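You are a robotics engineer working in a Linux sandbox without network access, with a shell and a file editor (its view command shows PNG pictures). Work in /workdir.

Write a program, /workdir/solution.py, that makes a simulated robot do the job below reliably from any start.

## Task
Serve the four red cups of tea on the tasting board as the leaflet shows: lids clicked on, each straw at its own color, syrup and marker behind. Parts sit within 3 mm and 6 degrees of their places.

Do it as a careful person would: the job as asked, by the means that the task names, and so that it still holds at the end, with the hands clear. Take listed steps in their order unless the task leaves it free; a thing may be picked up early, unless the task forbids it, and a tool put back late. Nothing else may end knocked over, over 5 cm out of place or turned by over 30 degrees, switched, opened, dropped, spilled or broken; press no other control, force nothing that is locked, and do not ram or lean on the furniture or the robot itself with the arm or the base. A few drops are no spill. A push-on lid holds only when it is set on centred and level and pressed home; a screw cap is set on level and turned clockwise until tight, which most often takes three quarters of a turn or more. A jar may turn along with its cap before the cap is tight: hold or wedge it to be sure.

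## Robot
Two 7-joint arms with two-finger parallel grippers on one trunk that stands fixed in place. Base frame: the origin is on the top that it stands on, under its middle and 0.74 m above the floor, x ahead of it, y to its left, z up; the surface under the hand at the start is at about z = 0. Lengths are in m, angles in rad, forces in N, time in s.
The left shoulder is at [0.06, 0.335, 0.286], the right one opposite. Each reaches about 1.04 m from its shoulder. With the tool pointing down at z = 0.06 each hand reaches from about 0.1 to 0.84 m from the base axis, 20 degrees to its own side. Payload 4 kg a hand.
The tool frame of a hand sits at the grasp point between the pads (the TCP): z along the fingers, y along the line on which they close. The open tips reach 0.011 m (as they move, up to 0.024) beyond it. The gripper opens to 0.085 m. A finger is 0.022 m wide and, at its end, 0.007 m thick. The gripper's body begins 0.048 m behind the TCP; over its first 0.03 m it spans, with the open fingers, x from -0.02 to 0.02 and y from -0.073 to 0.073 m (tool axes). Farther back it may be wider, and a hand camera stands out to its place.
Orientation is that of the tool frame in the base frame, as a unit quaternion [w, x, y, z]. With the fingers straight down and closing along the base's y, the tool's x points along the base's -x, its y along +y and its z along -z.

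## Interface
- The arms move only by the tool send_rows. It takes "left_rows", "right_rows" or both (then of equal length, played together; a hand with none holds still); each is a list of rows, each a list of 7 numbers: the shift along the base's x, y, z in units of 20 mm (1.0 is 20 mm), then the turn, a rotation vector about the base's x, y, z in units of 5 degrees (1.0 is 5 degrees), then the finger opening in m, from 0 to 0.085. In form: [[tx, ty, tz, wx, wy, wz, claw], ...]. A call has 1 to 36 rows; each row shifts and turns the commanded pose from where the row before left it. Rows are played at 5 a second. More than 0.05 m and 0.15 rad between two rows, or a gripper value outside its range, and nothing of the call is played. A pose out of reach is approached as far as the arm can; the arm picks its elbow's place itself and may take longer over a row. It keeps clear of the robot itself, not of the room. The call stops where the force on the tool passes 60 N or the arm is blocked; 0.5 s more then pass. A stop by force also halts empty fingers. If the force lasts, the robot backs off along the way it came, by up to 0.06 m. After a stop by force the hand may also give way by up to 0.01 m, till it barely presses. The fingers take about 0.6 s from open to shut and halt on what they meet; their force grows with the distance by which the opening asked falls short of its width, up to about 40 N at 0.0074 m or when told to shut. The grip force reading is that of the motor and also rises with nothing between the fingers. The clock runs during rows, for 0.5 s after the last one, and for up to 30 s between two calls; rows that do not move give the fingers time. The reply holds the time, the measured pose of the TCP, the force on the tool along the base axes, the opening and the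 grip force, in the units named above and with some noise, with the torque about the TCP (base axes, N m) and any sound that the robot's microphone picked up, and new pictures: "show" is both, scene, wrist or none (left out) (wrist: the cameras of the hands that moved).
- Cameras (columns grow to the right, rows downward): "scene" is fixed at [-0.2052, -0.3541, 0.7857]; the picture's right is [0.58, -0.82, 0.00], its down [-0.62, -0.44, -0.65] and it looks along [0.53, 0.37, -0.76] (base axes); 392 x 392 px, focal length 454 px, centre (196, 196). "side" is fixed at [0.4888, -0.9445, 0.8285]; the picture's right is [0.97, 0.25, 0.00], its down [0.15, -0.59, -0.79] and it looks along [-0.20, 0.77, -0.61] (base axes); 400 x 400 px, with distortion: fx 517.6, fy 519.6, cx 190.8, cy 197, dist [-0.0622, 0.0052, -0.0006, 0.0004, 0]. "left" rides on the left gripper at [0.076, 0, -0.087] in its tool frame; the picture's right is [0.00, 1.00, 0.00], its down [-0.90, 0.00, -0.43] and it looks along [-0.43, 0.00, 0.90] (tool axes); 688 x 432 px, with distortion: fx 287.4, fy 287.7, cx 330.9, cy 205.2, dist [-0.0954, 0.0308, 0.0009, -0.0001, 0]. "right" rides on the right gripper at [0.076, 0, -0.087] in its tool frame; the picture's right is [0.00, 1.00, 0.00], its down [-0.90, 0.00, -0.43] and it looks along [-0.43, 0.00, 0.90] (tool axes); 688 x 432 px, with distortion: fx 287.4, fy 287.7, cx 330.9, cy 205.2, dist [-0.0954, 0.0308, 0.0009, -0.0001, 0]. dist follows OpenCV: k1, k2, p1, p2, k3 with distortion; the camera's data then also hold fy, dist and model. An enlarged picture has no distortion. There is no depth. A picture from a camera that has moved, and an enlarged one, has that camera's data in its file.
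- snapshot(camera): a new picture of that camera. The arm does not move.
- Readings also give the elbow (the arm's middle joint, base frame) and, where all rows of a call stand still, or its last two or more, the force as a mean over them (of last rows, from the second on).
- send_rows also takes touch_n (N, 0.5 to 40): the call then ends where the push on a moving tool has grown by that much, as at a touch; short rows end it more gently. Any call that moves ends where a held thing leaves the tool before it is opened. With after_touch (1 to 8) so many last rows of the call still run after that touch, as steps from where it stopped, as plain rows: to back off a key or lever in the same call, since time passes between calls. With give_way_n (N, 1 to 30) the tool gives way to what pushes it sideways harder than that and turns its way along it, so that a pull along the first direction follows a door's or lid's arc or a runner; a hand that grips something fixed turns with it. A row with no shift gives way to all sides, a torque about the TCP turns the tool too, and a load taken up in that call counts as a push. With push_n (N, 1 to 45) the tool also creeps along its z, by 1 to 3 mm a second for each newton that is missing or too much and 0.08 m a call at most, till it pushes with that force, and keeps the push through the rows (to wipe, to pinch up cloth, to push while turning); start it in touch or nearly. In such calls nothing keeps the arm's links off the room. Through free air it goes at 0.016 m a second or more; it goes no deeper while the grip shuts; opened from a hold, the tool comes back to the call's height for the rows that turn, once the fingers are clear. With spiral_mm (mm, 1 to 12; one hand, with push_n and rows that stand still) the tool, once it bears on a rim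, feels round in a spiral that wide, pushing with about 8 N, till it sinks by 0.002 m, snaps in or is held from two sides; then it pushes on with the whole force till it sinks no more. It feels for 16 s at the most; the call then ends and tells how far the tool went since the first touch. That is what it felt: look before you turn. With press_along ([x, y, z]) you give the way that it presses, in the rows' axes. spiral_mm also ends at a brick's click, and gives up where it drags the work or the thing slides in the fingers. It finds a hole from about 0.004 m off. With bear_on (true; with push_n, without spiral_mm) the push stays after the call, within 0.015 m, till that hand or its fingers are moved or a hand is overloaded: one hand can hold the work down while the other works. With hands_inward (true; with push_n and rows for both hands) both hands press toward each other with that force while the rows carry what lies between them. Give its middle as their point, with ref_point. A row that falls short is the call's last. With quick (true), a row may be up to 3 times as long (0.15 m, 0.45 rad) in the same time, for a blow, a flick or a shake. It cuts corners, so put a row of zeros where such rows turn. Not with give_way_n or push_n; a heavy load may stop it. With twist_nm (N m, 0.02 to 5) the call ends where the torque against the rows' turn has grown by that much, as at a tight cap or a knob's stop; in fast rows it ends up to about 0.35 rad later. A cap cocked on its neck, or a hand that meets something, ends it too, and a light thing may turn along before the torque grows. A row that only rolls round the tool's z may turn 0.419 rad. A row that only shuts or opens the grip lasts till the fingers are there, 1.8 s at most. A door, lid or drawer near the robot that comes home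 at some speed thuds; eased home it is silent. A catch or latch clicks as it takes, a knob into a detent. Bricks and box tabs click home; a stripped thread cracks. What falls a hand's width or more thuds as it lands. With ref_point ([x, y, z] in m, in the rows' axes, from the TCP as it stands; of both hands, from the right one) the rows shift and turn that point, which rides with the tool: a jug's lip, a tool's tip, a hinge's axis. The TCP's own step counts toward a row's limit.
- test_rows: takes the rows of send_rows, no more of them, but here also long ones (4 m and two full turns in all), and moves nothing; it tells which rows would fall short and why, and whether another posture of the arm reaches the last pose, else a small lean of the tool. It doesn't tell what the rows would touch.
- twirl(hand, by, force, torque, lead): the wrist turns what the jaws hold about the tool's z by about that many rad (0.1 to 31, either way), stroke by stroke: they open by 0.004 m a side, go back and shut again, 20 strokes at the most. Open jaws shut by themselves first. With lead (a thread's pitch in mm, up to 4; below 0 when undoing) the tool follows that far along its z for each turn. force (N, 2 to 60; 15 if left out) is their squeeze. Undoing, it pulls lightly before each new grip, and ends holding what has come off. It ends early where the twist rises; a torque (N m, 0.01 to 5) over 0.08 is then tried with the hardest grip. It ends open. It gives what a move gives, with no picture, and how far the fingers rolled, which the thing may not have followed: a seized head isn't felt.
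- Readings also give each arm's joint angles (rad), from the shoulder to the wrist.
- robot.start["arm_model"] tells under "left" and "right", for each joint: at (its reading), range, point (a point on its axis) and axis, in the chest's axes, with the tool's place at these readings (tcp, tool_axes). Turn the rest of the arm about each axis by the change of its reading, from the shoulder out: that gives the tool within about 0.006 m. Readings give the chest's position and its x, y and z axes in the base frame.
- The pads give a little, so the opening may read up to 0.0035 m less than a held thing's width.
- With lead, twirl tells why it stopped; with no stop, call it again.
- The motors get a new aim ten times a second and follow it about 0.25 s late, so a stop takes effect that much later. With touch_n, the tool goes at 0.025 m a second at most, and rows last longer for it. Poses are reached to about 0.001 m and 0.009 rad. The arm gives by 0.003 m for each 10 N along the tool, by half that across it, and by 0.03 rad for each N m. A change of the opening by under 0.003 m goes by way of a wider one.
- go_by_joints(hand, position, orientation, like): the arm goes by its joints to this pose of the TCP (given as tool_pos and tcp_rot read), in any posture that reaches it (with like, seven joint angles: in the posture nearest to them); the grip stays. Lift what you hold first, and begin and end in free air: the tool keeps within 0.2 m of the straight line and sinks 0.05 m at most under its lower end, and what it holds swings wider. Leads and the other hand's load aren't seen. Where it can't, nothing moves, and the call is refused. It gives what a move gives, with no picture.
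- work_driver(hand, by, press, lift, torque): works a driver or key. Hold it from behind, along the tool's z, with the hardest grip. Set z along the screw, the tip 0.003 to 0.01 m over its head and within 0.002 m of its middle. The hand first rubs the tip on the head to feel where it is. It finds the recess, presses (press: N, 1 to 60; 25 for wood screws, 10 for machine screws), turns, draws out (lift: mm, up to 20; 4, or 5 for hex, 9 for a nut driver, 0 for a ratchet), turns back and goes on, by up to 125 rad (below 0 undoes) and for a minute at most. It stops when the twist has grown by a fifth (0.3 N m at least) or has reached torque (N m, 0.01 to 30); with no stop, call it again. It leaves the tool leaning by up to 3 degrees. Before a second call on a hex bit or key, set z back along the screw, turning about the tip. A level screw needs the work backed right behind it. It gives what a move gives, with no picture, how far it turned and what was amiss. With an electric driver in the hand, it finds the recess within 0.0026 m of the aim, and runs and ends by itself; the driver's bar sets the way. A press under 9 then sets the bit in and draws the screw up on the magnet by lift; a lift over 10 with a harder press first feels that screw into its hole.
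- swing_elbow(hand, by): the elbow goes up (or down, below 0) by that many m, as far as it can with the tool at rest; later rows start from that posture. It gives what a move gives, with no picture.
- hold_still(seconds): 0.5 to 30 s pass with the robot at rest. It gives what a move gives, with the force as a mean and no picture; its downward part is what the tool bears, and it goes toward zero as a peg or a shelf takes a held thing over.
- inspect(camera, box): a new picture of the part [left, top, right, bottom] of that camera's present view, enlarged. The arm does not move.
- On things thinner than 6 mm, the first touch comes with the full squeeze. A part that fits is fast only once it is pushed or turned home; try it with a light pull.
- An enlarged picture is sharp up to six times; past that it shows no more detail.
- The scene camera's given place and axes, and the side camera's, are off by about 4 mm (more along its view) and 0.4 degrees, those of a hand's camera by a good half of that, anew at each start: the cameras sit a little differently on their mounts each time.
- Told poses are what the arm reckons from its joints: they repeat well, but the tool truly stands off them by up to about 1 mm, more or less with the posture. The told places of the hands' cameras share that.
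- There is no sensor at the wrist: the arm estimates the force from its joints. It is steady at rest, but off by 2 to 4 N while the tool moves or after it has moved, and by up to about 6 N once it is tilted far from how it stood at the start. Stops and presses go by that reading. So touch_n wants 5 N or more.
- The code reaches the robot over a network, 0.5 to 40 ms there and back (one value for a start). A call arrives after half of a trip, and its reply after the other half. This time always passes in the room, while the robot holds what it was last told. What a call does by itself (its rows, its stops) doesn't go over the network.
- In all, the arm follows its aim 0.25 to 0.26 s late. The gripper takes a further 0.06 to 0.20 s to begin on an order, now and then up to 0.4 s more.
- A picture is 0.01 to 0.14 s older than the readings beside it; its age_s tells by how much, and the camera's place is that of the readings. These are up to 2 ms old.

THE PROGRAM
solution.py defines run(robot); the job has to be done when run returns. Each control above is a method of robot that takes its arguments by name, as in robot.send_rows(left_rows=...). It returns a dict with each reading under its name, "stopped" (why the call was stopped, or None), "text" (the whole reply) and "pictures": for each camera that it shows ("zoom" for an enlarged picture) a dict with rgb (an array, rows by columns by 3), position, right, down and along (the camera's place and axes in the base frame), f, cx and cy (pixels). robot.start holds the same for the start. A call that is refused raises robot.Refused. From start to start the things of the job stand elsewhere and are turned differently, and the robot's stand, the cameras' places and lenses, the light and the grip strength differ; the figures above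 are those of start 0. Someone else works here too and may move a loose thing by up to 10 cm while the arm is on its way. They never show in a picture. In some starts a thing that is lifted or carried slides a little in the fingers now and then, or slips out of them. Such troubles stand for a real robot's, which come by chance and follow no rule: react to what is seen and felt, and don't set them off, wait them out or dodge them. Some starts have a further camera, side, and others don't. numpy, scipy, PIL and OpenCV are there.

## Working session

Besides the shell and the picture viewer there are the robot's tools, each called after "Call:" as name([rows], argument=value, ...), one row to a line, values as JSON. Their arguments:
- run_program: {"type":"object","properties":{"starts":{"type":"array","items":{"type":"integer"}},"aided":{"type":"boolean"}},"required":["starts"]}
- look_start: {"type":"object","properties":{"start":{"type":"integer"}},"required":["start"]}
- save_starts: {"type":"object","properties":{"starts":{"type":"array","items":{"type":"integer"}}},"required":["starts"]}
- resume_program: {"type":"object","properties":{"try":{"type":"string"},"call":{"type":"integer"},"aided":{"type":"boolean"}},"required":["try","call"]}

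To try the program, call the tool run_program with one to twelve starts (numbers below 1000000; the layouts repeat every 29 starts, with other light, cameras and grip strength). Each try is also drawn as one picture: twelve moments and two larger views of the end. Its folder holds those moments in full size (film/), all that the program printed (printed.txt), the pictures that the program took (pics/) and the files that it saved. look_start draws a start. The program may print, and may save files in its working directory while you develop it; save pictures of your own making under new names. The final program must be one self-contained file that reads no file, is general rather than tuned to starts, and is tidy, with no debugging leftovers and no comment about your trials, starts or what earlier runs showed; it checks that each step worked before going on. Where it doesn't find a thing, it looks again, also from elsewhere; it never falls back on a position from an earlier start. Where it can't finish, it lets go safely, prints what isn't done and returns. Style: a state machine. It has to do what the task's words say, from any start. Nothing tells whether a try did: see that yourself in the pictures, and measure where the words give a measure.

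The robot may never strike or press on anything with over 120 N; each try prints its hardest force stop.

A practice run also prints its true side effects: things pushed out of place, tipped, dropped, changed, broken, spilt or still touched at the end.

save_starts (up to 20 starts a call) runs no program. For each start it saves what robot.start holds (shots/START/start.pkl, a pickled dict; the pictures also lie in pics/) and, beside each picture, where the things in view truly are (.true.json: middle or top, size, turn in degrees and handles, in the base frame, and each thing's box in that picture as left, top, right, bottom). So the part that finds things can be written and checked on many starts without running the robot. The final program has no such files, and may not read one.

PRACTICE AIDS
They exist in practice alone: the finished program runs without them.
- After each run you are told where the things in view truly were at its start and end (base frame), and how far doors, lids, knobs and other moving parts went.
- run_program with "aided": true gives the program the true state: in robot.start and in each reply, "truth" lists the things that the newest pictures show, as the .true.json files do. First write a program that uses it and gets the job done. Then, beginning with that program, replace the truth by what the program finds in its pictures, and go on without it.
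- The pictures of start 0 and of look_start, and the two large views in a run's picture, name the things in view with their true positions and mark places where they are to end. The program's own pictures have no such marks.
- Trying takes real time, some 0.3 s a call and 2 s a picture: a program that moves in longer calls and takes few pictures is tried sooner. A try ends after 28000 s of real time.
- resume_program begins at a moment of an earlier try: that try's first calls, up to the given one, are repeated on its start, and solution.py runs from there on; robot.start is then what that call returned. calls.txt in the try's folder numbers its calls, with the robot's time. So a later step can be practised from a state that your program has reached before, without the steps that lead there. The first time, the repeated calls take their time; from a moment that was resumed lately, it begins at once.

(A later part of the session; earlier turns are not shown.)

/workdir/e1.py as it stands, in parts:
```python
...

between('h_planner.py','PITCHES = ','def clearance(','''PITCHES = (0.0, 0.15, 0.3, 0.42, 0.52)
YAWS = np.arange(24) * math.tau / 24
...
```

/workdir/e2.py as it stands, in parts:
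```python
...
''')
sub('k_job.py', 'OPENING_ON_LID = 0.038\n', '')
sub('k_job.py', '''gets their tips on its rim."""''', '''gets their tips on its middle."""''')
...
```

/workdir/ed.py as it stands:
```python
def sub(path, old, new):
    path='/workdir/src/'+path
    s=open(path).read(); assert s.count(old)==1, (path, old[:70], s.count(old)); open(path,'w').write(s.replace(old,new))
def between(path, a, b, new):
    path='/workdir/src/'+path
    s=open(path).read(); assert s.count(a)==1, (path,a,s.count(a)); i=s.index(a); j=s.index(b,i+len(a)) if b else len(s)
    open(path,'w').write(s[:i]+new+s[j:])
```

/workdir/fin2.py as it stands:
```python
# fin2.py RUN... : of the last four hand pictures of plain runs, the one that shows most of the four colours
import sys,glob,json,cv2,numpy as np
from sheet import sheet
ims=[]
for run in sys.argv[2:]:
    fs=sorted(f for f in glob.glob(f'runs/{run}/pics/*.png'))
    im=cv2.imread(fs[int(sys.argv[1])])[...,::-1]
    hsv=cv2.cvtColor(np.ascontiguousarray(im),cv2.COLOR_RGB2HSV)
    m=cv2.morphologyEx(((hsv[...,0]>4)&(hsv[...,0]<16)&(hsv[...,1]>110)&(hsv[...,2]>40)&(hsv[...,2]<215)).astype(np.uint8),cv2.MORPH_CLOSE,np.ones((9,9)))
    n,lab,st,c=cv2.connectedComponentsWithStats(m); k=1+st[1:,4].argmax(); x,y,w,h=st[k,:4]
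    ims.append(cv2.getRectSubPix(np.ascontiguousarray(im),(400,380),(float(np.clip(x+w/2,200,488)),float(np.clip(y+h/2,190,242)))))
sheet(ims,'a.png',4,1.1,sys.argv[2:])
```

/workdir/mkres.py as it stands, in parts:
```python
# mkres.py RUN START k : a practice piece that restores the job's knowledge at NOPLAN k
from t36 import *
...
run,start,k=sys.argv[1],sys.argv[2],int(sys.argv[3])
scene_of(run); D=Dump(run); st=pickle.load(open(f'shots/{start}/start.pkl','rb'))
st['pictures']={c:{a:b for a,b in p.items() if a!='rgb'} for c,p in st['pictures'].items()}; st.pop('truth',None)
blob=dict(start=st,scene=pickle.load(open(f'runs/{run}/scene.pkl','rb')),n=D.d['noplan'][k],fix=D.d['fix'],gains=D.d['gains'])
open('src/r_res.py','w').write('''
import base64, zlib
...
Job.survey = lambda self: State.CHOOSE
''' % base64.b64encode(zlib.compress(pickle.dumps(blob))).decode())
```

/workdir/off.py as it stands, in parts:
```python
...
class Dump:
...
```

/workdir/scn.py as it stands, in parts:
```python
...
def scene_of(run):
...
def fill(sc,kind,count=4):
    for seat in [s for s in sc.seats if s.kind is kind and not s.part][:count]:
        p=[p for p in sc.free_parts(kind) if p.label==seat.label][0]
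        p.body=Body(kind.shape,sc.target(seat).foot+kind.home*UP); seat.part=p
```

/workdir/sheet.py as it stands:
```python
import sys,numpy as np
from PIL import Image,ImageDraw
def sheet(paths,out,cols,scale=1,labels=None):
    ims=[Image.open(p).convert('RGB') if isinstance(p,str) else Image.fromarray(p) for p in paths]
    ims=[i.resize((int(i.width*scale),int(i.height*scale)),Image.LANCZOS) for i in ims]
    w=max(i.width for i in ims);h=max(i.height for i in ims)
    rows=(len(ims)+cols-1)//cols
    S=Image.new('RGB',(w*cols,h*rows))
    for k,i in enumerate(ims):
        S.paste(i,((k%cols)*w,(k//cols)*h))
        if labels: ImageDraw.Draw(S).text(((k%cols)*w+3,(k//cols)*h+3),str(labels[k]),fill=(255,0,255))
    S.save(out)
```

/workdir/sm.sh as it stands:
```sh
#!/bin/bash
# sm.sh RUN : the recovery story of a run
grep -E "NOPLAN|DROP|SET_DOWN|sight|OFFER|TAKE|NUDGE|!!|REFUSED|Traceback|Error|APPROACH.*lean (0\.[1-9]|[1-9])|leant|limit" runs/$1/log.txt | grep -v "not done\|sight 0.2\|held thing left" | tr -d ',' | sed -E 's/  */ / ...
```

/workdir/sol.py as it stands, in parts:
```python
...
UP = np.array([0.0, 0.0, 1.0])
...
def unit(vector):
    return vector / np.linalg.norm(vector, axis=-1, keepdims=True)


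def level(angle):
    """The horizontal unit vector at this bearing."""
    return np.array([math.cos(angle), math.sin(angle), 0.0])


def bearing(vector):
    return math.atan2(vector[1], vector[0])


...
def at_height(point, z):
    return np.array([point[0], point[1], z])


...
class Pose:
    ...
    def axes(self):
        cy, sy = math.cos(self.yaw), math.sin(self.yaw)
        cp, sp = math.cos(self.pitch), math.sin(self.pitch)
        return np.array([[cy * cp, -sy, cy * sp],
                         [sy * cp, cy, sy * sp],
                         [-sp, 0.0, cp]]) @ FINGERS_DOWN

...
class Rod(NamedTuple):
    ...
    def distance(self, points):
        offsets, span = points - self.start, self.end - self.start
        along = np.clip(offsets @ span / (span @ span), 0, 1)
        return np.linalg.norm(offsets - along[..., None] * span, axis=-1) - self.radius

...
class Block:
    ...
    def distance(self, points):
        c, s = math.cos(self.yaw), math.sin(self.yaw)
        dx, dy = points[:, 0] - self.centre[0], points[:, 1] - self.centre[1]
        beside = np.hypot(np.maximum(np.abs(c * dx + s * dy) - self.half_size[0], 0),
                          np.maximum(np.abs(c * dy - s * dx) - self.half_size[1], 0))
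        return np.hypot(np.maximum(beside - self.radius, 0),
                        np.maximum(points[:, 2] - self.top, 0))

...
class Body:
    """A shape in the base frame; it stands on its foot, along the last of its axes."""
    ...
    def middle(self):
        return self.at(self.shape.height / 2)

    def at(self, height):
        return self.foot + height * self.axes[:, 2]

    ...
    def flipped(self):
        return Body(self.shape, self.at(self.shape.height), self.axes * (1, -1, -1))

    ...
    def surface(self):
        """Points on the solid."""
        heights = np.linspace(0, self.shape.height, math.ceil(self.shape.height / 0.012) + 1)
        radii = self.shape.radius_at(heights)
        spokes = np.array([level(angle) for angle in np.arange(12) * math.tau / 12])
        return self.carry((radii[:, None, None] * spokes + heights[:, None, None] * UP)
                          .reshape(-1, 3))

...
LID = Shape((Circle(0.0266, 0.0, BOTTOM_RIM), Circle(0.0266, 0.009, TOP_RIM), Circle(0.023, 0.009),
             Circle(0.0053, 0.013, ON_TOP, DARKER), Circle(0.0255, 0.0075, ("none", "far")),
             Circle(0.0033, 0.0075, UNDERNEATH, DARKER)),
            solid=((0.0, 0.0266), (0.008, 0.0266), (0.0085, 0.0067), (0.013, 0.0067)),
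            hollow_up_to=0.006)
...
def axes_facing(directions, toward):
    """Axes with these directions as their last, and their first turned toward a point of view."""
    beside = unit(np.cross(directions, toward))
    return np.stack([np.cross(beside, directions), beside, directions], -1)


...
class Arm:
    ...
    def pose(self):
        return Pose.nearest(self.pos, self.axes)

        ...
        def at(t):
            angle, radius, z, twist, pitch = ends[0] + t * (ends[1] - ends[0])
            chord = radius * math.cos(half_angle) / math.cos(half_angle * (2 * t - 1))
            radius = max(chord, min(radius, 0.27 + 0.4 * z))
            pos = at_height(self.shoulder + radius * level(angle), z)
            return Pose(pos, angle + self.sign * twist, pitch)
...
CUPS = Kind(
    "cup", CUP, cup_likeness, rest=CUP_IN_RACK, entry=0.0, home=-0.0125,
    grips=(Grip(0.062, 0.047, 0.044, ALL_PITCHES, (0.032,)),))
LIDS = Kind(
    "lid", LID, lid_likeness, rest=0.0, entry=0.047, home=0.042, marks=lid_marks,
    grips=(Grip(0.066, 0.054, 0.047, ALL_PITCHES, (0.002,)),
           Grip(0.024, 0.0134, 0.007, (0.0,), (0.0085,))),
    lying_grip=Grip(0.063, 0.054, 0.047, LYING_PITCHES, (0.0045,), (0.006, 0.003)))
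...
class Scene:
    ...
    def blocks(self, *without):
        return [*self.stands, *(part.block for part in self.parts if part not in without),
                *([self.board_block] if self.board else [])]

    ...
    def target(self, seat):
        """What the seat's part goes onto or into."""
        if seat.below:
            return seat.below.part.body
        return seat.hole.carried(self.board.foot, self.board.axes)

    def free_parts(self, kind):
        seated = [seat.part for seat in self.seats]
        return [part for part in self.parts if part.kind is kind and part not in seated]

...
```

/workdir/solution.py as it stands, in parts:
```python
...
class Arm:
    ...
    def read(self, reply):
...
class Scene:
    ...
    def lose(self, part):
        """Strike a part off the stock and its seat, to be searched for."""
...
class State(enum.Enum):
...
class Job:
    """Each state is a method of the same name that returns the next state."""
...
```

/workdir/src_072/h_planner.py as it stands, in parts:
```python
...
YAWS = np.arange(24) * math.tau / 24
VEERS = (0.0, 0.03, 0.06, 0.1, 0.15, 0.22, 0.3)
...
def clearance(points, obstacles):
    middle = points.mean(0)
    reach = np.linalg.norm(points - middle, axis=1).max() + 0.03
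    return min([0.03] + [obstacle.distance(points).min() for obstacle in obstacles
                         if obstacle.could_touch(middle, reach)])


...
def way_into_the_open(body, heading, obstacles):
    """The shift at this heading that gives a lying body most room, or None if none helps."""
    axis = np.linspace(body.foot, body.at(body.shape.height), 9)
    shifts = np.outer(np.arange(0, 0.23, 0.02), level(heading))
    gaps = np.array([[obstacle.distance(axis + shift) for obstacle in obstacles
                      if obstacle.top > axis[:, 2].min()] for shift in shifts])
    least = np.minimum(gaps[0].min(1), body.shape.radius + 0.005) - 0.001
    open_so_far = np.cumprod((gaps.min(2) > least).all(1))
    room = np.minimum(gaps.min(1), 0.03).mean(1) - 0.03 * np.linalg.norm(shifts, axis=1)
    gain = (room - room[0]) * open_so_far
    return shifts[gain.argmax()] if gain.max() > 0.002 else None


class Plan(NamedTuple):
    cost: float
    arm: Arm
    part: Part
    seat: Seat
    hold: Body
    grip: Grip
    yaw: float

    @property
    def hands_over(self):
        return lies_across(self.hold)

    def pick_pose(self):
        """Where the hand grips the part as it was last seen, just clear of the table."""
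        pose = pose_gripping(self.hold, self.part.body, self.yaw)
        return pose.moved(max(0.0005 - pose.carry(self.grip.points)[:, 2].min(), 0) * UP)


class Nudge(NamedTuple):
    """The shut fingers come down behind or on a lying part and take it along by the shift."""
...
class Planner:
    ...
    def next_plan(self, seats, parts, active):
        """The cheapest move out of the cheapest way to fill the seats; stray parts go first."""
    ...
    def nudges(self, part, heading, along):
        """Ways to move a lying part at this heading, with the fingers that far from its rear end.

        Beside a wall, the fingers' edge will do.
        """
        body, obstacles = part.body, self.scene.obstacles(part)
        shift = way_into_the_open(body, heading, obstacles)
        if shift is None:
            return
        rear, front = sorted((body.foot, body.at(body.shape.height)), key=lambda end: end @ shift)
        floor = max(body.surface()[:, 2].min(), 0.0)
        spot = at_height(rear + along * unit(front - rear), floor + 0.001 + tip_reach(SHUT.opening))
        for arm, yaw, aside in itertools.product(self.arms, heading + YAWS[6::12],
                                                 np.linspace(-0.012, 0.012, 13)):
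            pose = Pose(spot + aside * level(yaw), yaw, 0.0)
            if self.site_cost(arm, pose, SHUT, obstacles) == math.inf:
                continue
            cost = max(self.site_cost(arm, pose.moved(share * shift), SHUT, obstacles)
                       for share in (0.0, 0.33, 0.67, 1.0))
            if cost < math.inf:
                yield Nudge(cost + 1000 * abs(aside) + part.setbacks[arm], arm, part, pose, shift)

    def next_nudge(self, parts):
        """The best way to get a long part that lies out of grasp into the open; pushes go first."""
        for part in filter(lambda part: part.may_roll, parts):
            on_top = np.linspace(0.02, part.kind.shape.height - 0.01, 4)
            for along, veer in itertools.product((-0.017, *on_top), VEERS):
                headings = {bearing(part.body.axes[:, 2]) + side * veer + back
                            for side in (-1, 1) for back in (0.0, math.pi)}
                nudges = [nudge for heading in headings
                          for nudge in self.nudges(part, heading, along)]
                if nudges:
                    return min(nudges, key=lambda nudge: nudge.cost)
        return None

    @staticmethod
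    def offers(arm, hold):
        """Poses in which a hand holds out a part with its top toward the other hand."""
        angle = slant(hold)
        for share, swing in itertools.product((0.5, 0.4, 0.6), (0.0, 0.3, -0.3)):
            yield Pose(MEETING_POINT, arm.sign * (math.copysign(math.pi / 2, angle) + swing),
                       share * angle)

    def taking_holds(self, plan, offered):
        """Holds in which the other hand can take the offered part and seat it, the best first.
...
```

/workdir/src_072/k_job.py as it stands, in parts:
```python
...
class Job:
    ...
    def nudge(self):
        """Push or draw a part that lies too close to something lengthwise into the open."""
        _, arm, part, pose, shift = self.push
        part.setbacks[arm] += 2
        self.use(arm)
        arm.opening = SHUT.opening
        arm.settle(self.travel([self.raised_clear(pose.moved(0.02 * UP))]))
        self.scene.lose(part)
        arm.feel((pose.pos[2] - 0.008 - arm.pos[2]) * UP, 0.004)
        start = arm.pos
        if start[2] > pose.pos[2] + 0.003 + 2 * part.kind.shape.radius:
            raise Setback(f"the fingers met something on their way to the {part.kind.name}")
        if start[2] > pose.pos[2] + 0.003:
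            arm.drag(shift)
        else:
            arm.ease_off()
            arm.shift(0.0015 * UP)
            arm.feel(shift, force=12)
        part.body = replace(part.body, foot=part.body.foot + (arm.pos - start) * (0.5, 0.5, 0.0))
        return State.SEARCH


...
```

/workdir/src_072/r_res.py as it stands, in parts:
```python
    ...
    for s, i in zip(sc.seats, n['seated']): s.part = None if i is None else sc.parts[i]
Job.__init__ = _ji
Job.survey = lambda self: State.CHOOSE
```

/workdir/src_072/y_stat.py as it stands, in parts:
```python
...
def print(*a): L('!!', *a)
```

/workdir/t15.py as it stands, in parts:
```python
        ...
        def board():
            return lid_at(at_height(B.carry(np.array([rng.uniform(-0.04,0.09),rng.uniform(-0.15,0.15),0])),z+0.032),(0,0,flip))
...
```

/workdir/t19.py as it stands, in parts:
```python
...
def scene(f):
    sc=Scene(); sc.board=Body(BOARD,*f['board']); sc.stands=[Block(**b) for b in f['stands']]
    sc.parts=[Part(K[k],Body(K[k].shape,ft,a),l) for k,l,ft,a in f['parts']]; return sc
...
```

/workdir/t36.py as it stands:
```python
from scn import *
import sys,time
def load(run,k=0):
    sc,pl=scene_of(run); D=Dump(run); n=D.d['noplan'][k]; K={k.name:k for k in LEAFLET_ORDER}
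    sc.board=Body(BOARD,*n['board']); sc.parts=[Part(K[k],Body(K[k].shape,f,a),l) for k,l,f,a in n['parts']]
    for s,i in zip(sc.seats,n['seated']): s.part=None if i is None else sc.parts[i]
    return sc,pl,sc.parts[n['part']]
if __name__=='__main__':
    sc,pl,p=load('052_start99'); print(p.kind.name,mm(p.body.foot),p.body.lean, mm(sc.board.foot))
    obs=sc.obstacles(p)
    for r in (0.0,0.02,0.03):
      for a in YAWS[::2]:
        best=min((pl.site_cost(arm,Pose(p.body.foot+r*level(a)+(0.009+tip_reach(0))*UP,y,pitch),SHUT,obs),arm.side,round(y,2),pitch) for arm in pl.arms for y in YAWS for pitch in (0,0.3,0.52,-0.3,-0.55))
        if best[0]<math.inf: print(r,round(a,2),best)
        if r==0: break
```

```bash
cd /workdir && cp -r src src_078 && ./build.sh && python3 t37.py > t37_old.txt 2>&1; cat > e3.py <<'EOF'
from ed import *
sub('h_planner.py', '''    room = np.minimum(gaps.min(1), 0.03).mean(1) - 0.03 * np.linalg.norm(shifts, axis=1)
''', '''    ample = max(2 * body.shape.radius, 0.03)
    room = np.minimum(gaps.min(1), ample).mean(1) - 0.03 * np.linalg.norm(shifts, axis=1)
''')
sub('h_planner.py', '''class Plan(NamedTuple):''', '''def ends_of(body, heading):
    """The rear and the front of a lying body that is to move at this heading."""
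    if body.shape is not LID:
        return sorted((body.foot, body.at(body.shape.height)), key=lambda end: end @ level(heading))
    spread = (body.surface() - body.middle) @ level(heading)
    return body.middle + np.outer((spread.min(), spread.max()), level(heading))


def ways_to_nudge(part):
    """How far from a part's rear the fingers may go, and at which headings; pushes come first."""
    shape, behind = part.kind.shape, -0.017
    if part.kind is LIDS:
        yield from ((along, YAWS) for along in (behind, shape.radius))
    elif part.may_roll:
        on_top = np.linspace(0.02, shape.height - 0.01, 4)
        for along, veer in itertools.product((behind, *on_top), VEERS):
            yield along, {bearing(part.body.axes[:, 2]) + side * veer + back
                          for side in (-1, 1) for back in (0.0, math.pi)}


class Plan(NamedTuple):''')
sub('h_planner.py', '''        rear, front = sorted((body.foot, body.at(body.shape.height)), key=lambda end: end @ shift)
''', '''        rear, front = ends_of(body, heading)
        room = clearance(body.surface() + shift, obstacles)
''')
sub('h_planner.py', '''                yield Nudge(cost + 1000 * abs(aside) + part.setbacks[arm], arm, part, pose, shift)
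''', '''                cost += 1000 * abs(aside) - 300 * room + part.setbacks[arm]
                yield Nudge(cost, arm, part, pose, shift)
''')
between('h_planner.py', '    def next_nudge(self, parts):', '    @staticmethod\n    def offers', '''    def next_nudge(self, parts):
        """The best way to get a part that lies out of grasp into the open."""
        for part in parts:
            for along, headings in ways_to_nudge(part):
                nudges = [nudge for heading in headings
                          for nudge in self.nudges(part, heading, along)]
                if nudges:
                    return min(nudges, key=lambda nudge: nudge.cost)
        return None

''')
sub('k_job.py', '"""Push or draw a part that lies too close to something lengthwise into the open."""', '"""Push or draw a part that lies too close to something into the open."""')
EOF
python3 e3.py && ./build.sh && python3 t37.py > t37_new.txt 2>&1; diff <(cut -c1-150 t37_old.txt) <(cut -c1-150 t37_new.txt) | head -40
cat > t39.py <<'EOF'
from t36 import *
sc,pl=scene_of('078_start163'); fill(sc,CUPS)
lids=[s for s in sc.seats if s.kind is LIDS]
free=sc.free_parts(LIDS)
for s,p in zip(lids[:3],free): p.body=Body(LID,sc.target(s).foot+LIDS.home*UP); s.part=p
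p=free[3]
ax=unit(np.array([0.62,-0.35,0.7])); p.body=Body(LID,np.array([0.341,-0.178,0.022])-0.0065*ax,axes_facing(ax,np.array([1,0.1,0.01])))
t=time.time(); print('plan',pl.next_plan(lids[3:],[p],pl.arms[0]),time.time()-t)
t=time.time(); n=pl.next_nudge([p]); print(n and (n.cost,n.arm.side,mm(n.pose.pos),n.pose.yaw,mm(n.shift)),time.time()-t)
sc,pl,p=load('052_start99')
t=time.time(); n=pl.next_nudge([p]); print(n and (n.cost,n.arm.side,mm(n.pose.pos),n.pose.yaw,mm(n.shift)),time.time()-t)
EOF
python3 t39.py
```

```text
1,19c1,19
< 054_start122 straw [ 289. -172.    3.] 94 (np.float64(3.1), 'left', array([ 290., -188.,   25.]), array([   8., -100.,    0.]), 'along', 63) 1.5
< 045_start72 straw [287.  64.   3.] 89 (np.float64(17.2), 'right', array([277., 128.,  26.]), array([  -4., -200.,    0.]), 'along', -17) 0.1
< 048_start0 straw [301. 100.   3.] 97 (np.float64(12.8), 'right', array([317.,  37.,  25.]), array([-13., 139.,   0.]), 'along', -17) 0.7
< 048_start16 straw [335. 189.   3.] -89 (np.float64(15.1), 'right', array([327., 124.,  25.]), array([ -4., 160.,   0.]), 'along', -17) 0.2
< 048_start19 straw [312.  62.   4.] -105 (np.float64(16.6), 'left', array([306.,  -5.,  26.]), array([ 8., 18.,  0.]), 'along', -16) 0.5
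< 048_start2 straw [383.  53.   5.] -87 (np.float64(13.1), 'right', array([377.,  16.,  25.]), array([  -2., -220.,    0.]), 'along', 85) 8.7
< 048_start24 straw [384.  40.   4.] 90 (np.float64(12.8), 'right', array([376., -24.,  26.]), array([  0., 220.,   0.]), 'along', -17) 0.6
< 048_start8 straw [335.  42.   2.] -90 (np.float64(15.1), 'right', array([325., 106.,  25.]), array([   0., -180.,    0.]), 'along', -17) 0.4
< 049_start0 straw [338. 121.   2.] -90 (np.float64(15.2), 'right', array([328., 186.,  25.]), array([  -1., -220.,    0.]), 'along', -17) 0.3
< 049_start16 straw [336.  17.   2.] 90 (np.float64(13.3), 'right', array([328.,  81.,  25.]), array([   0., -160.,    0.]), 'along', -17) 0.3
< 049_start24 straw [350. -16.   3.] -87 (np.float64(14.6), 'right', array([357.,  49.,  25.]), array([  10., -220.,    0.]), 'along', -17) 0.5
< 049_start8 straw [335.  47.   2.] -89 (np.float64(15.1), 'right', array([326., -18.,  25.]), array([ -3., 220.,   0.]), 'along', -17) 0.5
< 050_start10 straw [142. -87.   2.] 96 (np.float64(14.4), 'left', array([135., -59.,  25.]), array([ -17., -139.,    0.]), 'along', 21) 2.3
< 050_start16 marker [328. 120.   8.] -91 (np.float64(7.2), 'right', array([327., 187.,  25.]), array([  -3., -220.,    0.]), 'along', -17) 0.2
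< 050_start24 straw [382. 158.   3.] -86 (np.float64(15.1), 'right', array([376.,  93.,  25.]), array([ -8., 120.,   0.]), 'along', -17) 0.2
< 050_start26 straw [386. -80.   3.] -88 (np.float64(15.1), 'left', array([374., -16.,  25.]), array([   3., -100.,    0.]), 'along', -17) 0.3
< 050_start4 straw [336. 116.   2.] -90 (np.float64(15.3), 'right', array([327., 180.,  25.]), array([  -1., -220.,    0.]), 'along', -17) 0.3
< 050_start8 straw [334.  32.   2.] 89 (np.float64(15.1), 'right', array([325.,  97.,  25.]), array([   1., -100.,    0.]), 'along', -17) 0.6
< 052_start104 straw [379. -39.   3.] 100 (np.float64(5.1), 'left', array([368.,  25.,  25.]), array([   4., -140.,    0.]), 'along', -16) 2.1
---
> 054_start122 straw [ 289. -172.    3.] 94 (np.float64(-2.3), 'left', array([ 290., -188.,   25.]), array([   8., -100.,    0.]), 'along', 63) 1.5
> 045_start72 straw [287.  64.   3.] 89 (np.float64(10.6), 'right', array([277., 128.,  26.]), array([  -4., -200.,    0.]), 'along', -17) 0.1
> 048_start0 straw [301. 100.   3.] 97 (np.float64(5.3), 'right', array([317.,  37.,  25.]), array([-13., 139.,   0.]), 'along', -17) 0.7
> 048_start16 straw [335. 189.   3.] -89 (np.float64(7.5), 'right', array([327., 124.,  25.]), array([ -4., 160.,   0.]), 'along', -17) 0.2
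> 048_start19 straw [312.  62.   4.] -105 (np.float64(15.3), 'left', array([306.,  -5.,  26.]), array([ 8., 18.,  0.]), 'along', -16) 0.5
> 048_start2 straw [383.  53.   5.] -87 (np.float64(8.2), 'right', array([377.,  16.,  25.]), array([  -2., -220.,    0.]), 'along', 85) 8.5
> 048_start24 straw [384.  40.   4.] 90 (np.float64(4.8), 'left', array([377., 105.,  26.]), array([  -0., -220.,    0.]), 'along', -17) 0.6
> 048_start8 straw [335.  42.   2.] -90 (np.float64(8.3), 'right', array([325., 106.,  25.]), array([   0., -180.,    0.]), 'along', -17) 0.4
> 049_start0 straw [338. 121.   2.] -90 (np.float64(7.0), 'right', array([327.,  57.,  25.]), array([  1., 220.,   0.]), 'along', -17) 0.3
> 049_start16 straw [336.  17.   2.] 90 (np.float64(4.3), 'right', array([328.,  81.,  25.]), array([   0., -160.,    0.]), 'along', -17) 0.3
> 049_start24 straw [350. -16.   3.] -87 (np.float64(5.7), 'right', array([363., -80.,  25.]), array([ -9., 200.,   0.]), 'along', -17) 0.5
> 049_start8 straw [335.  47.   2.] -89 (np.float64(8.2), 'right', array([324., 111.,  25.]), array([   3., -180.,    0.]), 'along', -17) 0.5
> 050_start10 straw [142. -87.   2.] 96 (np.float64(5.9), 'left', array([135., -59.,  25.]), array([ -17., -139.,    0.]), 'along', 21) 2.4
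> 050_start16 marker [328. 120.   8.] -91 (np.float64(3.9), 'right', array([327., 187.,  25.]), array([  -3., -220.,    0.]), 'along', -17) 0.2
> 050_start24 straw [382. 158.   3.] -86 (np.float64(10.7), 'right', array([376.,  93.,  25.]), array([ -8., 120.,   0.]), 'along', -17) 0.2
> 050_start26 straw [386. -80.   3.] -88 (np.float64(6.8), 'left', array([374., -16.,  25.]), array([   3., -100.,    0.]), 'along', -17) 0.3
> 050_start4 straw [336. 116.   2.] -90 (np.float64(8.3), 'right', array([326.,  51.,  25.]), array([  1., 220.,   0.]), 'along', -17) 0.4
> 050_start8 straw [334.  32.   2.] 89 (np.float64(14.9), 'right', array([325.,  97.,  25.]), array([   1., -100.,    0.]), 'along', -17) 0.6
> 052_start104 straw [379. -39.   3.] 100 (np.float64(-3.5), 'left', array([368.,  25.,  25.]), array([   4., -140.,    0.]), 'along', -16) 2.2
plan Plan(cost=np.float64(10.887753364209866), arm=<sol.Arm object at 0x7fe47831a710>, part=Part(kind=Kind(name='lid', shape=Shape(circles=(Circle(radius=0.0266, height=0.0, arcs=('near', 'all'), inside=(0, 0, 0), centre=(0.0, 0.0), oval=0.0), Circle(radius=0.0266, height=0.009, arcs=('all', 'near'), inside=(0, 0, 0), centre=(0.0, 0.0), oval=0.0), Circle(radius=0.023, height=0.009, arcs=('all', 'none'), inside=(0, 0, 0), centre=(0.0, 0.0), oval=0.0), Circle(radius=0.0053, height=0.013, arcs=('all', 'none'), inside=(-1, -1, -1), centre=(0.0, 0.0), oval=0.0), Circle(radius=0.0255, height=0.0075, arcs=('none', 'far'), inside=(0, 0, 0), centre=(0.0, 0.0), oval=0.0), Circle(radius=0.0033, height=0.0075, arcs=('none', 'all'), inside=(-1, -1, -1), centre=(0.0, 0.0), oval=0.0)), walls=(), solid=((0.0, 0.0266), (0.008, 0.0266), (0.0085, 0.0067), (0.013, 0.0067)), hollow_up_to=0.006), likeness=<function lid_likeness at 0x7fe4782f65c0>, grips=(Grip(opening=0.066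, width=0.054, squeeze=0.047, pitches=(0.0, 0.15, 0.3, 0.42, 0.52, -0.42, -0.55), heights=(0.002,), depths=(0.0,)), Grip(opening=0.024, width=0.0134, squeeze=0.007, pitches=(0.0,), heights=(0.0085,), depths=(0.0,))), rest=0.0, entry=0.047, home=0.042, marks=<function lid_marks at 0x7fe4782f7060>, lying_grip=Grip(opening=0.063, width=0.054, squeeze=0.047, pitches=(-0.25, 0.0, 0.25, 0.45), heights=(0.0045,), depths=(0.006, 0.003))), body=Body(shape=Shape(circles=(Circle(radius=0.0266, height=0.0, arcs=('near', 'all'), inside=(0, 0, 0), centre=(0.0, 0.0), oval=0.0), Circle(radius=0.0266, height=0.009, arcs=('all', 'near'), inside=(0, 0, 0), centre=(0.0, 0.0), oval=0.0), Circle(radius=0.023, height=0.009, arcs=('all', 'none'), inside=(0, 0, 0), centre=(0.0, 0.0), oval=0.0), Circle(radius=0.0053, height=0.013, arcs=('all', 'none'), inside=(-1, -1, -1), centre=(0.0, 0.0), oval=0.0), Circle(radius=0.0255, height=0.0075, arcs=('none', 'far'), inside=(0, 0, 0), centre=(0.0, 0.0), oval=0.0), Circle(radius=0.0033, height=0.0075, arcs=('none', 'all'), inside=(-1, -1, -1), centre=(0.0, 0.0), oval=0.0)), walls=(), solid=((0.0, 0.0266), (0.008, 0.0266), (0.0085, 0.0067), (0.013, 0.0067)), hollow_up_to=0.006), foot=array([ 0.33696374, -0.17572147,  0.01744293]), axes=array([[ 0.77857296, -0.09071277,  0.62096324],
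       [ 0.3793482 ,  0.85627917, -0.35054376],
       [-0.49991909,  0.50848518,  0.70108753]])), label=None, astray=False, setbacks=Counter(), failed_picks=[]), seat=Seat(name='lid', kind=Kind(name='lid', shape=Shape(circles=(Circle(radius=0.0266, height=0.0, arcs=('near', 'all'), inside=(0, 0, 0), centre=(0.0, 0.0), oval=0.0), Circle(radius=0.0266, height=0.009, arcs=('all', 'near'), inside=(0, 0, 0), centre=(0.0, 0.0), oval=0.0), Circle(radius=0.023, height=0.009, arcs=('all', 'none'), inside=(0, 0, 0), centre=(0.0, 0.0), oval=0.0), Circle(radius=0.0053, height=0.013, arcs=('all', 'none'), inside=(-1, -1, -1), centre=(0.0, 0.0), oval=0.0), Circle(radius=0.0255, height=0.0075, arcs=('none', 'far'), inside=(0, 0, 0), centre=(0.0, 0.0), oval=0.0), Circle(radius=0.0033, height=0.0075, arcs=('none', 'all'), inside=(-1, -1, -1), centre=(0.0, 0.0), oval=0.0)), walls=(), solid=((0.0, 0.0266), (0.008, 0.0266), (0.0085, 0.0067), (0.013, 0.0067)), hollow_up_to=0.006), likeness=<function lid_likeness at 0x7fe4782f65c0>, grips=(Grip(opening=0.066, width=0.054, squeeze=0.047, pitches=(0.0, 0.15, 0.3, 0.42, 0.52, -0.42, -0.55), heights=(0.002,), depths=(0.0,)), Grip(opening=0.024, width=0.0134, squeeze=0.007, pitches=(0.0,), heights=(0.0085,), depths=(0.0,))), rest=0.0, entry=0.047, home=0.042, marks=<function lid_marks at 0x7fe4782f7060>, lying_grip=Grip(opening=0.063, width=0.054, squeeze=0.047, pitches=(-0.25, 0.0, 0.25, 0.45), heights=(0.0045,), depths=(0.006, 0.003))), label=None, hole=None, below=Seat(name='cup', kind=Kind(name='cup', shape=Shape(circles=(Circle(radius=0.0245, height=0.0455, arcs=('all', 'none'), inside=(1, 1, 1), centre=(0.0, 0.0), oval=0.0), Circle(radius=0.0215, height=0.0462, arcs=('all', 'none'), inside=(-1, -1, -1), centre=(0.0, 0.0), oval=0.0)), walls=(),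 solid=((0.0, 0.015), (0.043, 0.0222), (0.044, 0.0245), (0.047, 0.0245)), hollow_up_to=0.0), likeness=<function cup_likeness at 0x7fe4782f6520>, grips=(Grip(opening=0.062, width=0.047, squeeze=0.044, pitches=(0.0, 0.15, 0.3, 0.42, 0.52, -0.42, -0.55), heights=(0.032,), depths=(0.0,)),), rest=0.025, entry=0.0, home=-0.0125, marks=None, lying_grip=None), label=3, hole=Body(shape=Shape(circles=(Circle(radius=0.027, height=0.0, arcs=('all', 'none'), inside=(-1, 1, 1), centre=(0.0, 0.0), oval=0.0), Circle(radius=0.0212, height=0.0, arcs=('all', 'none'), inside=(1, -1, -1), centre=(0.0, 0.0), oval=0.0)), walls=(), solid=((0.0, 0.0), (0.0001, 0.0)), hollow_up_to=0.0), foot=array([ 0.    , -0.1125,  0.    ]), axes=array([[1., 0., 0.],
       [0., 1., 0.],
       [0., 0., 1.]])), below=None, part=Part(kind=Kind(name='cup', shape=Shape(circles=(Circle(radius=0.0245, height=0.0455, arcs=('all', 'none'), inside=(1, 1, 1), centre=(0.0, 0.0), oval=0.0), Circle(radius=0.0215, height=0.0462, arcs=('all', 'none'), inside=(-1, -1, -1), centre=(0.0, 0.0), oval=0.0)), walls=(), solid=((0.0, 0.015), (0.043, 0.0222), (0.044, 0.0245), (0.047, 0.0245)), hollow_up_to=0.0), likeness=<function cup_likeness at 0x7fe4782f6520>, grips=(Grip(opening=0.062, width=0.047, squeeze=0.044, pitches=(0.0, 0.15, 0.3, 0.42, 0.52, -0.42, -0.55), heights=(0.032,), depths=(0.0,)),), rest=0.025, entry=0.0, home=-0.0125, marks=None, lying_grip=None), body=Body(shape=Shape(circles=(Circle(radius=0.0245, height=0.0455, arcs=('all', 'none'), inside=(1, 1, 1), centre=(0.0, 0.0), oval=0.0), Circle(radius=0.0215, height=0.0462, arcs=('all', 'none'), inside=(-1, -1, -1), centre=(0.0, 0.0), oval=0.0)), walls=(), solid=((0.0, 0.015), (0.043, 0.0222), (0.044, 0.0245), (0.047, 0.0245)), hollow_up_to=0.0), foot=array([ 0.23606987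, -0.1252799 ,  0.0195    ]), axes=array([[1., 0., 0.],
       [0., 1., 0.],
       [0., 0., 1.]])), label=3, astray=False, setbacks=Counter(), failed_picks=[])), part=None), hold=Body(shape=Shape(circles=(Circle(radius=0.0266, height=0.0, arcs=('near', 'all'), inside=(0, 0, 0), centre=(0.0, 0.0), oval=0.0), Circle(radius=0.0266, height=0.009, arcs=('all', 'near'), inside=(0, 0, 0), centre=(0.0, 0.0), oval=0.0), Circle(radius=0.023, height=0.009, arcs=('all', 'none'), inside=(0, 0, 0), centre=(0.0, 0.0), oval=0.0), Circle(radius=0.0053, height=0.013, arcs=('all', 'none'), inside=(-1, -1, -1), centre=(0.0, 0.0), oval=0.0), Circle(radius=0.0255, height=0.0075, arcs=('none', 'far'), inside=(0, 0, 0), centre=(0.0, 0.0), oval=0.0), Circle(radius=0.0033, height=0.0075, arcs=('none', 'all'), inside=(-1, -1, -1), centre=(0.0, 0.0), oval=0.0)), walls=(), solid=((0.0, 0.0266), (0.008, 0.0266), (0.0085, 0.0067), (0.013, 0.0067)), hollow_up_to=0.006), foot=array([-0.00188593,  0.        ,  0.01829593]), axes=array([[-0.32112909,  0.        ,  0.94703543],
       [ 0.        ,  1.        ,  0.        ],
       [-0.94703543,  0.        , -0.32112909]])), grip=Grip(opening=0.063, width=0.054, squeeze=0.047, pitches=(-0.25, 0.0, 0.25, 0.45), heights=(0.0045,), depths=(0.006, 0.003)), yaw=np.float64(2.6276729725912595)) 0.46947693824768066
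(np.float64(-2.3840989506248915), 'left', array([ 354.38, -135.8 ,   25.31]), np.float64(6.021385919380437), array([-25.88, -96.59,   0.  ])) 1.217803955078125
None 0.3024294376373291
```

```bash
cd /workdir && cat > mkres2.py <<'EOF'
from t36 import *
import base64,zlib,re
run='078_start163'
sc,pl=scene_of(run); D=Dump(run); st=pickle.load(open('shots/163/start.pkl','rb'))
st['pictures']={c:{a:b for a,b in p.items() if a!='rgb'} for c,p in st['pictures'].items()}; st.pop('truth',None)
fill(sc,CUPS)
lids=[s for s in sc.seats if s.kind is LIDS]; free=sc.free_parts(LIDS)
for s,p in zip(lids[:3],free): p.body=Body(LID,sc.target(s).foot+LIDS.home*UP); s.part=p
p=free[3]; p.body=Body(LID,np.array([0.30,-0.17,0.1]))
n=dict(part=sc.parts.index(p), seated=[sc.parts.index(s.part) if s.part else None for s in sc.seats], board=(sc.board.foot, sc.board.axes), parts=[(q.kind.name, q.label, q.body.foot, q.body.axes) for q in sc.parts])
blob=dict(start=st,scene=pickle.load(open(f'runs/{run}/scene.pkl','rb')),n=n,fix=D.d['fix'],gains=D.d['gains'])
t=open('mkres.py').read(); t=t[t.index("write('''")+9:t.index("''' % base64")]
t=t%base64.b64encode(zlib.compress(pickle.dumps(blob))).decode()
t=t.replace("Job.__init__ = _ji","    sc.lose(sc.parts[n['part']]); self.arm = self.arms[1]\nJob.__init__ = _ji")
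t+='''
_rel = Job.release
def _r2(self):
    _rel(self); return State.DONE
Job.release = _r2
'''
open('src/r_res.py','w').write(t)
EOF
python3 mkres2.py && ./build.sh src/z_debug.py src/r_res.py && tail -c 400 solution.py
```

```text
(RING, sp)); lid = Seat('lid', LIDS, below=cup); sc.seats += [cup, lid, Seat('straw', STRAWS, c, below=lid)]
    for s, i in zip(sc.seats, n['seated']): s.part = None if i is None else sc.parts[i]
    sc.lose(sc.parts[n['part']]); self.arm = self.arms[1]
Job.__init__ = _ji
Job.survey = lambda self: State.CHOOSE

_rel = Job.release
def _r2(self):
    _rel(self); return State.DONE
Job.release = _r2
```

Call:
resume_program(try="077_start163", call=234, aided=true)

```text
start 163: the program ran to its end; ended at 512 s after 98 calls; force stops 0; side effects: none; picture: runs/080_start163/film.png
truly, at the start (base frame, m): tasting board middle [0.264, -0.014, 0.016], turned -92.0 degrees; sample cup middle [0.385, 0.218, 0.049], turned -90.0 degrees; reusable straw middle [0.395, -0.18, 0.055], turned -90.0 degrees; sample cup middle [0.385, 0.143, 0.049], turned -90.0 degrees; reusable straw middle [0.395, -0.108, 0.055], turned -90.0 degrees; sample cup middle [0.385, 0.068, 0.049], turned -90.0 degrees; reusable straw middle [0.395, -0.216, 0.055], turned -90.0 degrees; sample cup middle [0.385, -0.007, 0.049], turned -90.0 degrees; reusable straw middle [0.395, -0.144, 0.055], turned -90.0 degrees; syrup bottle middle [0.163, -0.28, 0.038], turned -69.0 degrees; order marker middle [0.395, -0.252, 0.057], turned -90.0 degrees; cup lid middle [0.12, -0.166, 0.007], turned -119.0 degrees; cup lid middle [0.151, 0.194, 0.007], turned -88.0 degrees; cup lid middle [0.329, -0.233, 0.007], turned -81.0 degrees; cup lid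 middle [0.299, 0.237, 0.007], turned -71.0 degrees; leaflet middle [0.551, 0.037, 0.133], turned -94.0 degrees
truly, at the end (base frame, m): tasting board middle [0.264, -0.014, 0.016], turned -92.0 degrees; sample cup middle [0.242, 0.101, 0.043], turned -60.0 degrees; reusable straw middle [0.395, -0.18, 0.055], turned -90.0 degrees; sample cup middle [0.24, 0.024, 0.043], turned -149.0 degrees; reusable straw middle [0.395, -0.108, 0.055], turned -90.0 degrees; sample cup middle [0.238, -0.05, 0.043], turned -92.0 degrees; reusable straw middle [0.395, -0.216, 0.055], turned -90.0 degrees; sample cup middle [0.236, -0.126, 0.043], turned -30.0 degrees; reusable straw middle [0.395, -0.144, 0.055], turned -90.0 degrees; syrup bottle middle [0.163, -0.28, 0.038], turned -69.0 degrees; order marker middle [0.395, -0.252, 0.057], turned -90.0 degrees; cup lid middle [0.238, -0.05, 0.068], turned -75.0 degrees; cup lid middle [0.24, 0.024, 0.068], turned 162.0 degrees; cup lid middle [0.236, -0.126, 0.068], turned 149.0 degrees; cup lid middle [0.242, 0.101, 0.068], turned -173.0 degrees; muddler middle [0.26, -0.523, 0.053], turned -90.0 degrees
searches 2
calls 98 views 22 clock 511.6 cpu 42 setbacks 0
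```

```bash
cd /workdir && ./sm.sh 080_start163; grep -A14 NUDGE runs/080_start163/log.txt | cut -c1-130; grep -E "APPROACH" runs/080_start163/log.txt | cut -c1-160
```

```text
 371.9 sight 0.05 lid [4 5 6 7] 0.56 [341.8 -177.3 22.3] lean 40 true [341.0 -177.0 23.0] tilt 40 err [0.8 -0.3 -0.7]
 371.9 NOPLAN lid [341.8 -177.3 22.3] lean 40
 371.9 NUDGE
 447.3 sight 0.05 lid [12 13 14 15] 0.72 [345.3 -265.8 5.5] lean 2 true [346.0 -265.0 7.0] tilt 0 err [-0.7 -0.8 -1.5]
 371.9 NUDGE
 388.1    #27 l 30r [353.0, -134.9, 101.4] F [0.6, 3.2, 1.6] w 0.0 23.8 el 0.55 [0.6, 0.91, -0.79, 1.4, 0.68, 1.11, 1.9]  
 389.0    #28 l 2r [353.0, -133.8, 100.5] F [1.0, 2.4, 1.9] w 0.0 24.0 el 0.55   
 390.0    #29 l 2r [353.8, -134.8, 100.5] F [-0.1, 1.3, 1.2] w 0.0 24.3 el 0.55   
 390.9    #30 l 2r [353.9, -134.8, 100.8] F [0.2, 1.4, 1.1] w 0.0 24.0 el 0.55   
 391.8    #31 l 2r [352.8, -134.7, 100.9] F [-0.4, 2.0, 1.7] w 0.0 24.3 el 0.55   
 392.8    #32 l 2r [352.9, -134.7, 100.9] F [-0.5, 2.6, 1.4] w 0.0 24.5 el 0.55   
 397.6    #33 l 22r [353.0, -134.2, 24.3] F [-1.1, 1.8, 1.9] w 0.0 24.2 el 0.51 [0.63, 1.02, -0.72, 1.45, 0.76, 0.96, 1.85] {'touc
 398.5    #34 l 2r [353.0, -134.1, 25.4] F [-0.6, 1.5, -0.4] w 0.0 24.2 el 0.51   
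 403.2    #35 l 21r [327.3, -230.0, 25.3] F [-0.2, 2.3, 0.8] w 0.0 23.4 el 0.47 [0.82, 1.13, -0.71, 1.12, 0.72, 1.12, 1.86] {'touc
 403.2 SEARCH
 404.4    #36 l 3r [327.6, -230.3, 45.9] F [0.0, 2.4, 1.0] w 0.0 24.3 el 0.48   
 407.0    #38 l 10r [255.7, -225.4, 194.6] F [-0.2, 0.0, 1.7] w 0.0848 0.0 el 0.52 [0.8, 0.99, -0.84, 0.92, 0.38, 1.51, 1.73]  
 409.8    #41 l 10r [354.5, -185.2, 194.2] F [-2.0, 1.0, 3.7] w 0.0848 0.0 el 0.58 [0.56, 0.79, -0.68, 1.26, 0.22, 1.08, 1.0]  
 412.9    #44 l 12r [358.9, -291.9, 194.5] F [0.0, 2.2, 2.4] w 0.0848 0.0 el 0.58 [1.0, 0.8, -0.24, 1.08, 0.21, 0.98, -0.1]  
 463.9 APPROACH lid left cost 6.0 yaw 3.4 slant 0.3 h 0.006 [345.3, -265.8, -1.0] lean 0.0
```

View /workdir/runs/080_start163/film.png

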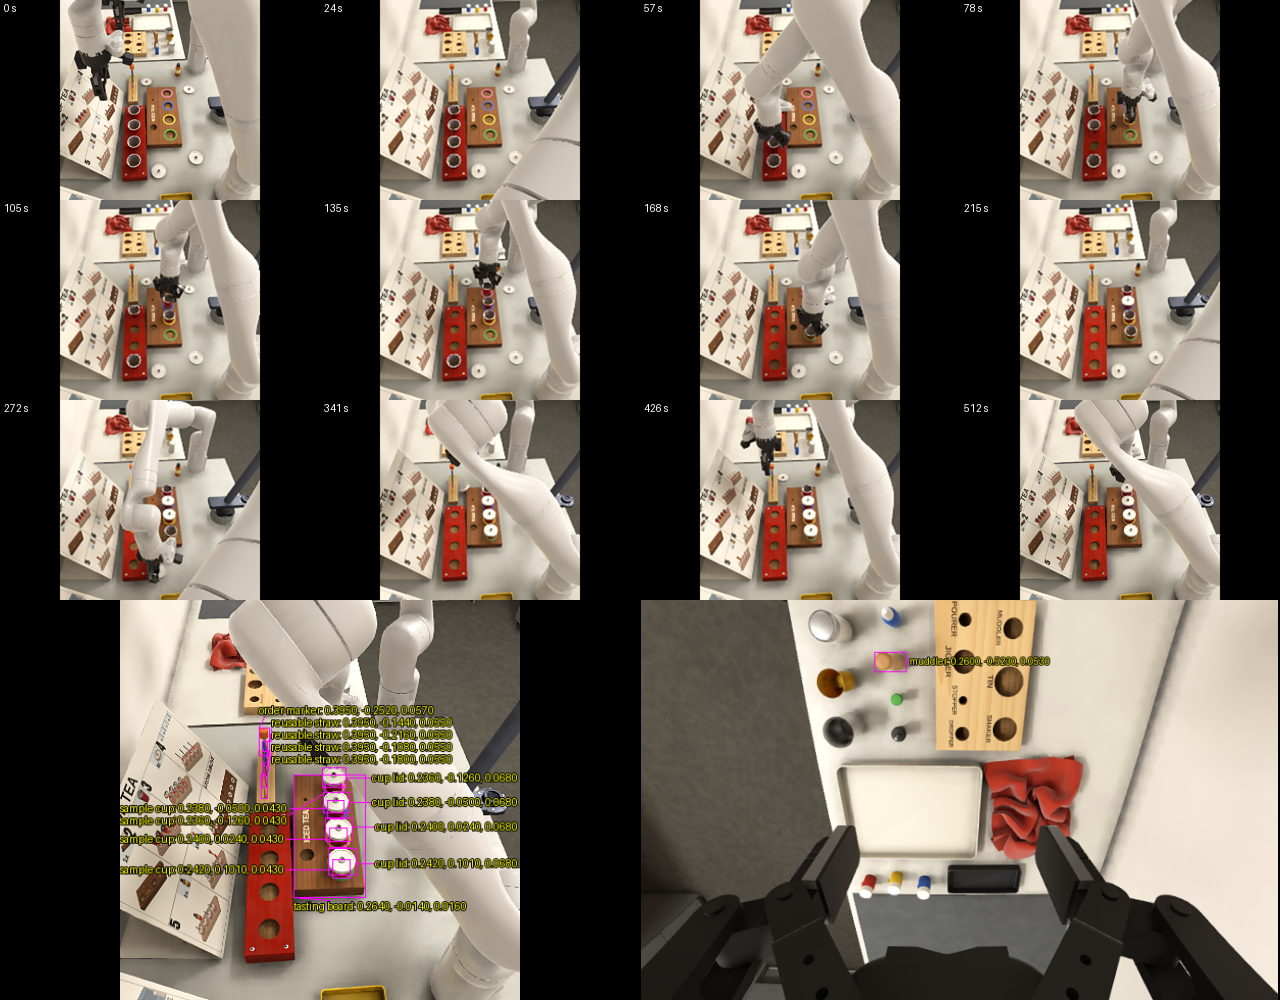

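```bash
cd /workdir && cat > t40.py <<'EOF'
from t36 import *
import multiprocessing as mp, glob
runs=[os.path.dirname(f)[5:] for f in sorted(glob.glob('runs/*/scene.pkl'))]
def one(a):
    run,seed=a; rng=np.random.default_rng(seed)
    sc,pl=scene_of(run); fill(sc,CUPS)
    lids=[s for s in sc.seats if s.kind is LIDS]; free=sc.free_parts(LIDS); k=int(rng.integers(4))
    for s,p in zip(lids[:k],free): p.body=Body(LID,sc.target(s).foot+LIDS.home*UP); s.part=p
    p=free[3]; out=[]
    while len(out)<6:
        i=rng.choice(3,p=(0.6,0.2,0.2)); b=[sc.board_block,*sc.stands][i]; q=int(rng.integers(4))
        n=level(b.yaw+q*math.pi/2); t=np.cross(UP,n); hs=b.half_size if q%2==0 else b.half_size[::-1]
        e=at_height(b.centre,0)+hs[0]*n+rng.uniform(-1,1)*hs[1]*t
        if rng.random()<0.6:
            lean=rng.uniform(math.asin(b.top/0.053)+0.02,1.3); up=-n*math.cos(lean)+UP*math.sin(lean); ax=n*math.sin(lean)+UP*math.cos(lean)
            foot=e+n*b.top/math.tan(lean)+0.0266*up
        else: ax=UP; foot=e+n*(0.0266+rng.uniform(0,0.006))
        body=Body(LID,foot,axes_facing(ax,np.array([1,0.1,0.01])))
        if rng.random()<0.5: body=body.flipped()
        if min(o.distance(body.surface()).min() for o in sc.blocks(p) if not np.allclose(o.centre,b.centre))<0.001: continue
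        if sc.leaflets.distance(body.middle[None])[0]<0.02: continue
        p.body=body; p.astray=True
        r='plan' if pl.next_plan(lids[k:k+1],[p],pl.arms[0]) else None
        if not r:
            t0=time.time(); nd=pl.next_nudge([p]); r='none' if not nd else 'push' if (nd.pose.pos-body.middle)@unit(nd.shift)<-0.018 else 'drag'
            if r!='push': print(run,r,i,q,mm(body.middle).round(),round(math.degrees(body.lean)),nd and mm(nd.shift).round(),round(time.time()-t0,1),flush=True)
        out.append(r)
    return out
if __name__=='__main__':
    with mp.Pool(min(os.cpu_count(),8)) as P: R=P.map(one,[(r,i) for i,r in enumerate(runs[-30:])])
    print(collections.Counter(sum(R,[])))
EOF
nproc; time OMP_NUM_THREADS=1 timeout 200 python3 t40.py; python3 fin2.py -3 $(cd runs; ls -d 077_start*)
```

```text
2
029_start56 drag 0 2 [184.  60.  27.] 70 [-60. 104.   0.] 1.6
029_start56 drag 0 3 [ 288. -158.   27.] 117 [ -0. -60.   0.] 3.8
034_start11 none 0 2 [166. -37.  27.] 74 None 1.5
029_start57 none 1 3 [421. -69.  26.] 118 None 0.2
034_start6 drag 0 3 [ 192. -266.   26.] 58 [ 16. -58.   0.] 2.2
033_start6 drag 1 1 [361. 180.  26.] 61 [-31. 116.   0.] 2.4
034_start6 none 0 2 [119.  44.  26.] 55 None 2.7
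045_start72 drag 0 1 [185. 179.  27.] 64 [58. 16.  0.] 1.8
033_start7 drag 0 1 [272. 158.  27.] 62 [-16.  58.   0.] 1.6
033_start7 drag 0 2 [183. -51.  27.] 65 [ -41. -155.    0.] 1.3
048_start0 drag 2 2 [364. -96.  25.] 127 [-30. -52.   0.] 2.7
033_start7 none 1 3 [419. -66.  27.] 110 None 0.3
048_start0 drag 1 3 [406. -67.  27.] 68 [-80.   0.   0.] 0.8
048_start24 drag 2 3 [ 460. -340.   21.] 36 [-69. -40.   0.] 1.4
048_start24 none 2 1 [ 457. -132.   27.] 63 None 0.3
048_start8 drag 1 3 [365. -67.  27.] 72 [-19.  -5.   0.] 0.9
048_start8 drag 1 1 [412. 275.  27.] 69 [ 0. 40.  0.] 1.4
048_start8 none 1 1 [409. 292.   6.] 180 None 2.8
049_start24 drag 1 1 [463. 229.  26.] 60 [-30.  52.   0.] 2.1
049_start24 none 1 3 [ 448. -122.   25.] 55 None 0.2
049_start8 drag 1 1 [403. 273.  27.] 74 [ 0. 40.  0.] 1.9
050_start16 drag 0 2 [135. -71.  26.] 119 [ -36. -135.    0.] 1.0
049_start8 none 1 3 [395. -69.  27.] 64 None 0.3
050_start10 none 2 1 [ 405. -127.   24.] 46 None 0.2
050_start24 none 1 3 [ 452. -118.   27.] 64 None 0.2
050_start10 drag 1 1 [401. 246.   6.] 180 [-42.  42.   0.] 4.3
050_start24 drag 0 1 [293. 113.  27.] 118 [-16.  58.   0.] 2.6
050_start26 none 2 1 [ 465. -131.   26.] 122 None 0.3
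050_start4 none 0 0 [320. -14.  25.] 52 None 0.2
052_start99 drag 0 2 [ 75. 135.  27.] 72 [-40.  69.   0.] 1.7
054_start122 none 2 3 [ 359. -391.   21.] 145 None 0.5
052_start99 none 0 2 [49. 34.  6.] 180 None 1.5
054_start122 none 0 3 [ 134. -268.   25.] 129 None 1.7
052_start99 none 0 2 [ 52. -27.   6.] 180 None 1.3
078_start163 none 1 3 [399. -64.  27.] 73 None 0.3
078_start163 drag 0 2 [187.   0.  27.] 71 [-47. 174.   0.] 1.6
Counter({'plan': 120, 'push': 24, 'drag': 19, 'none': 17})
real	2m2.328s
user	3m49.262s
sys	0m1.571s
```

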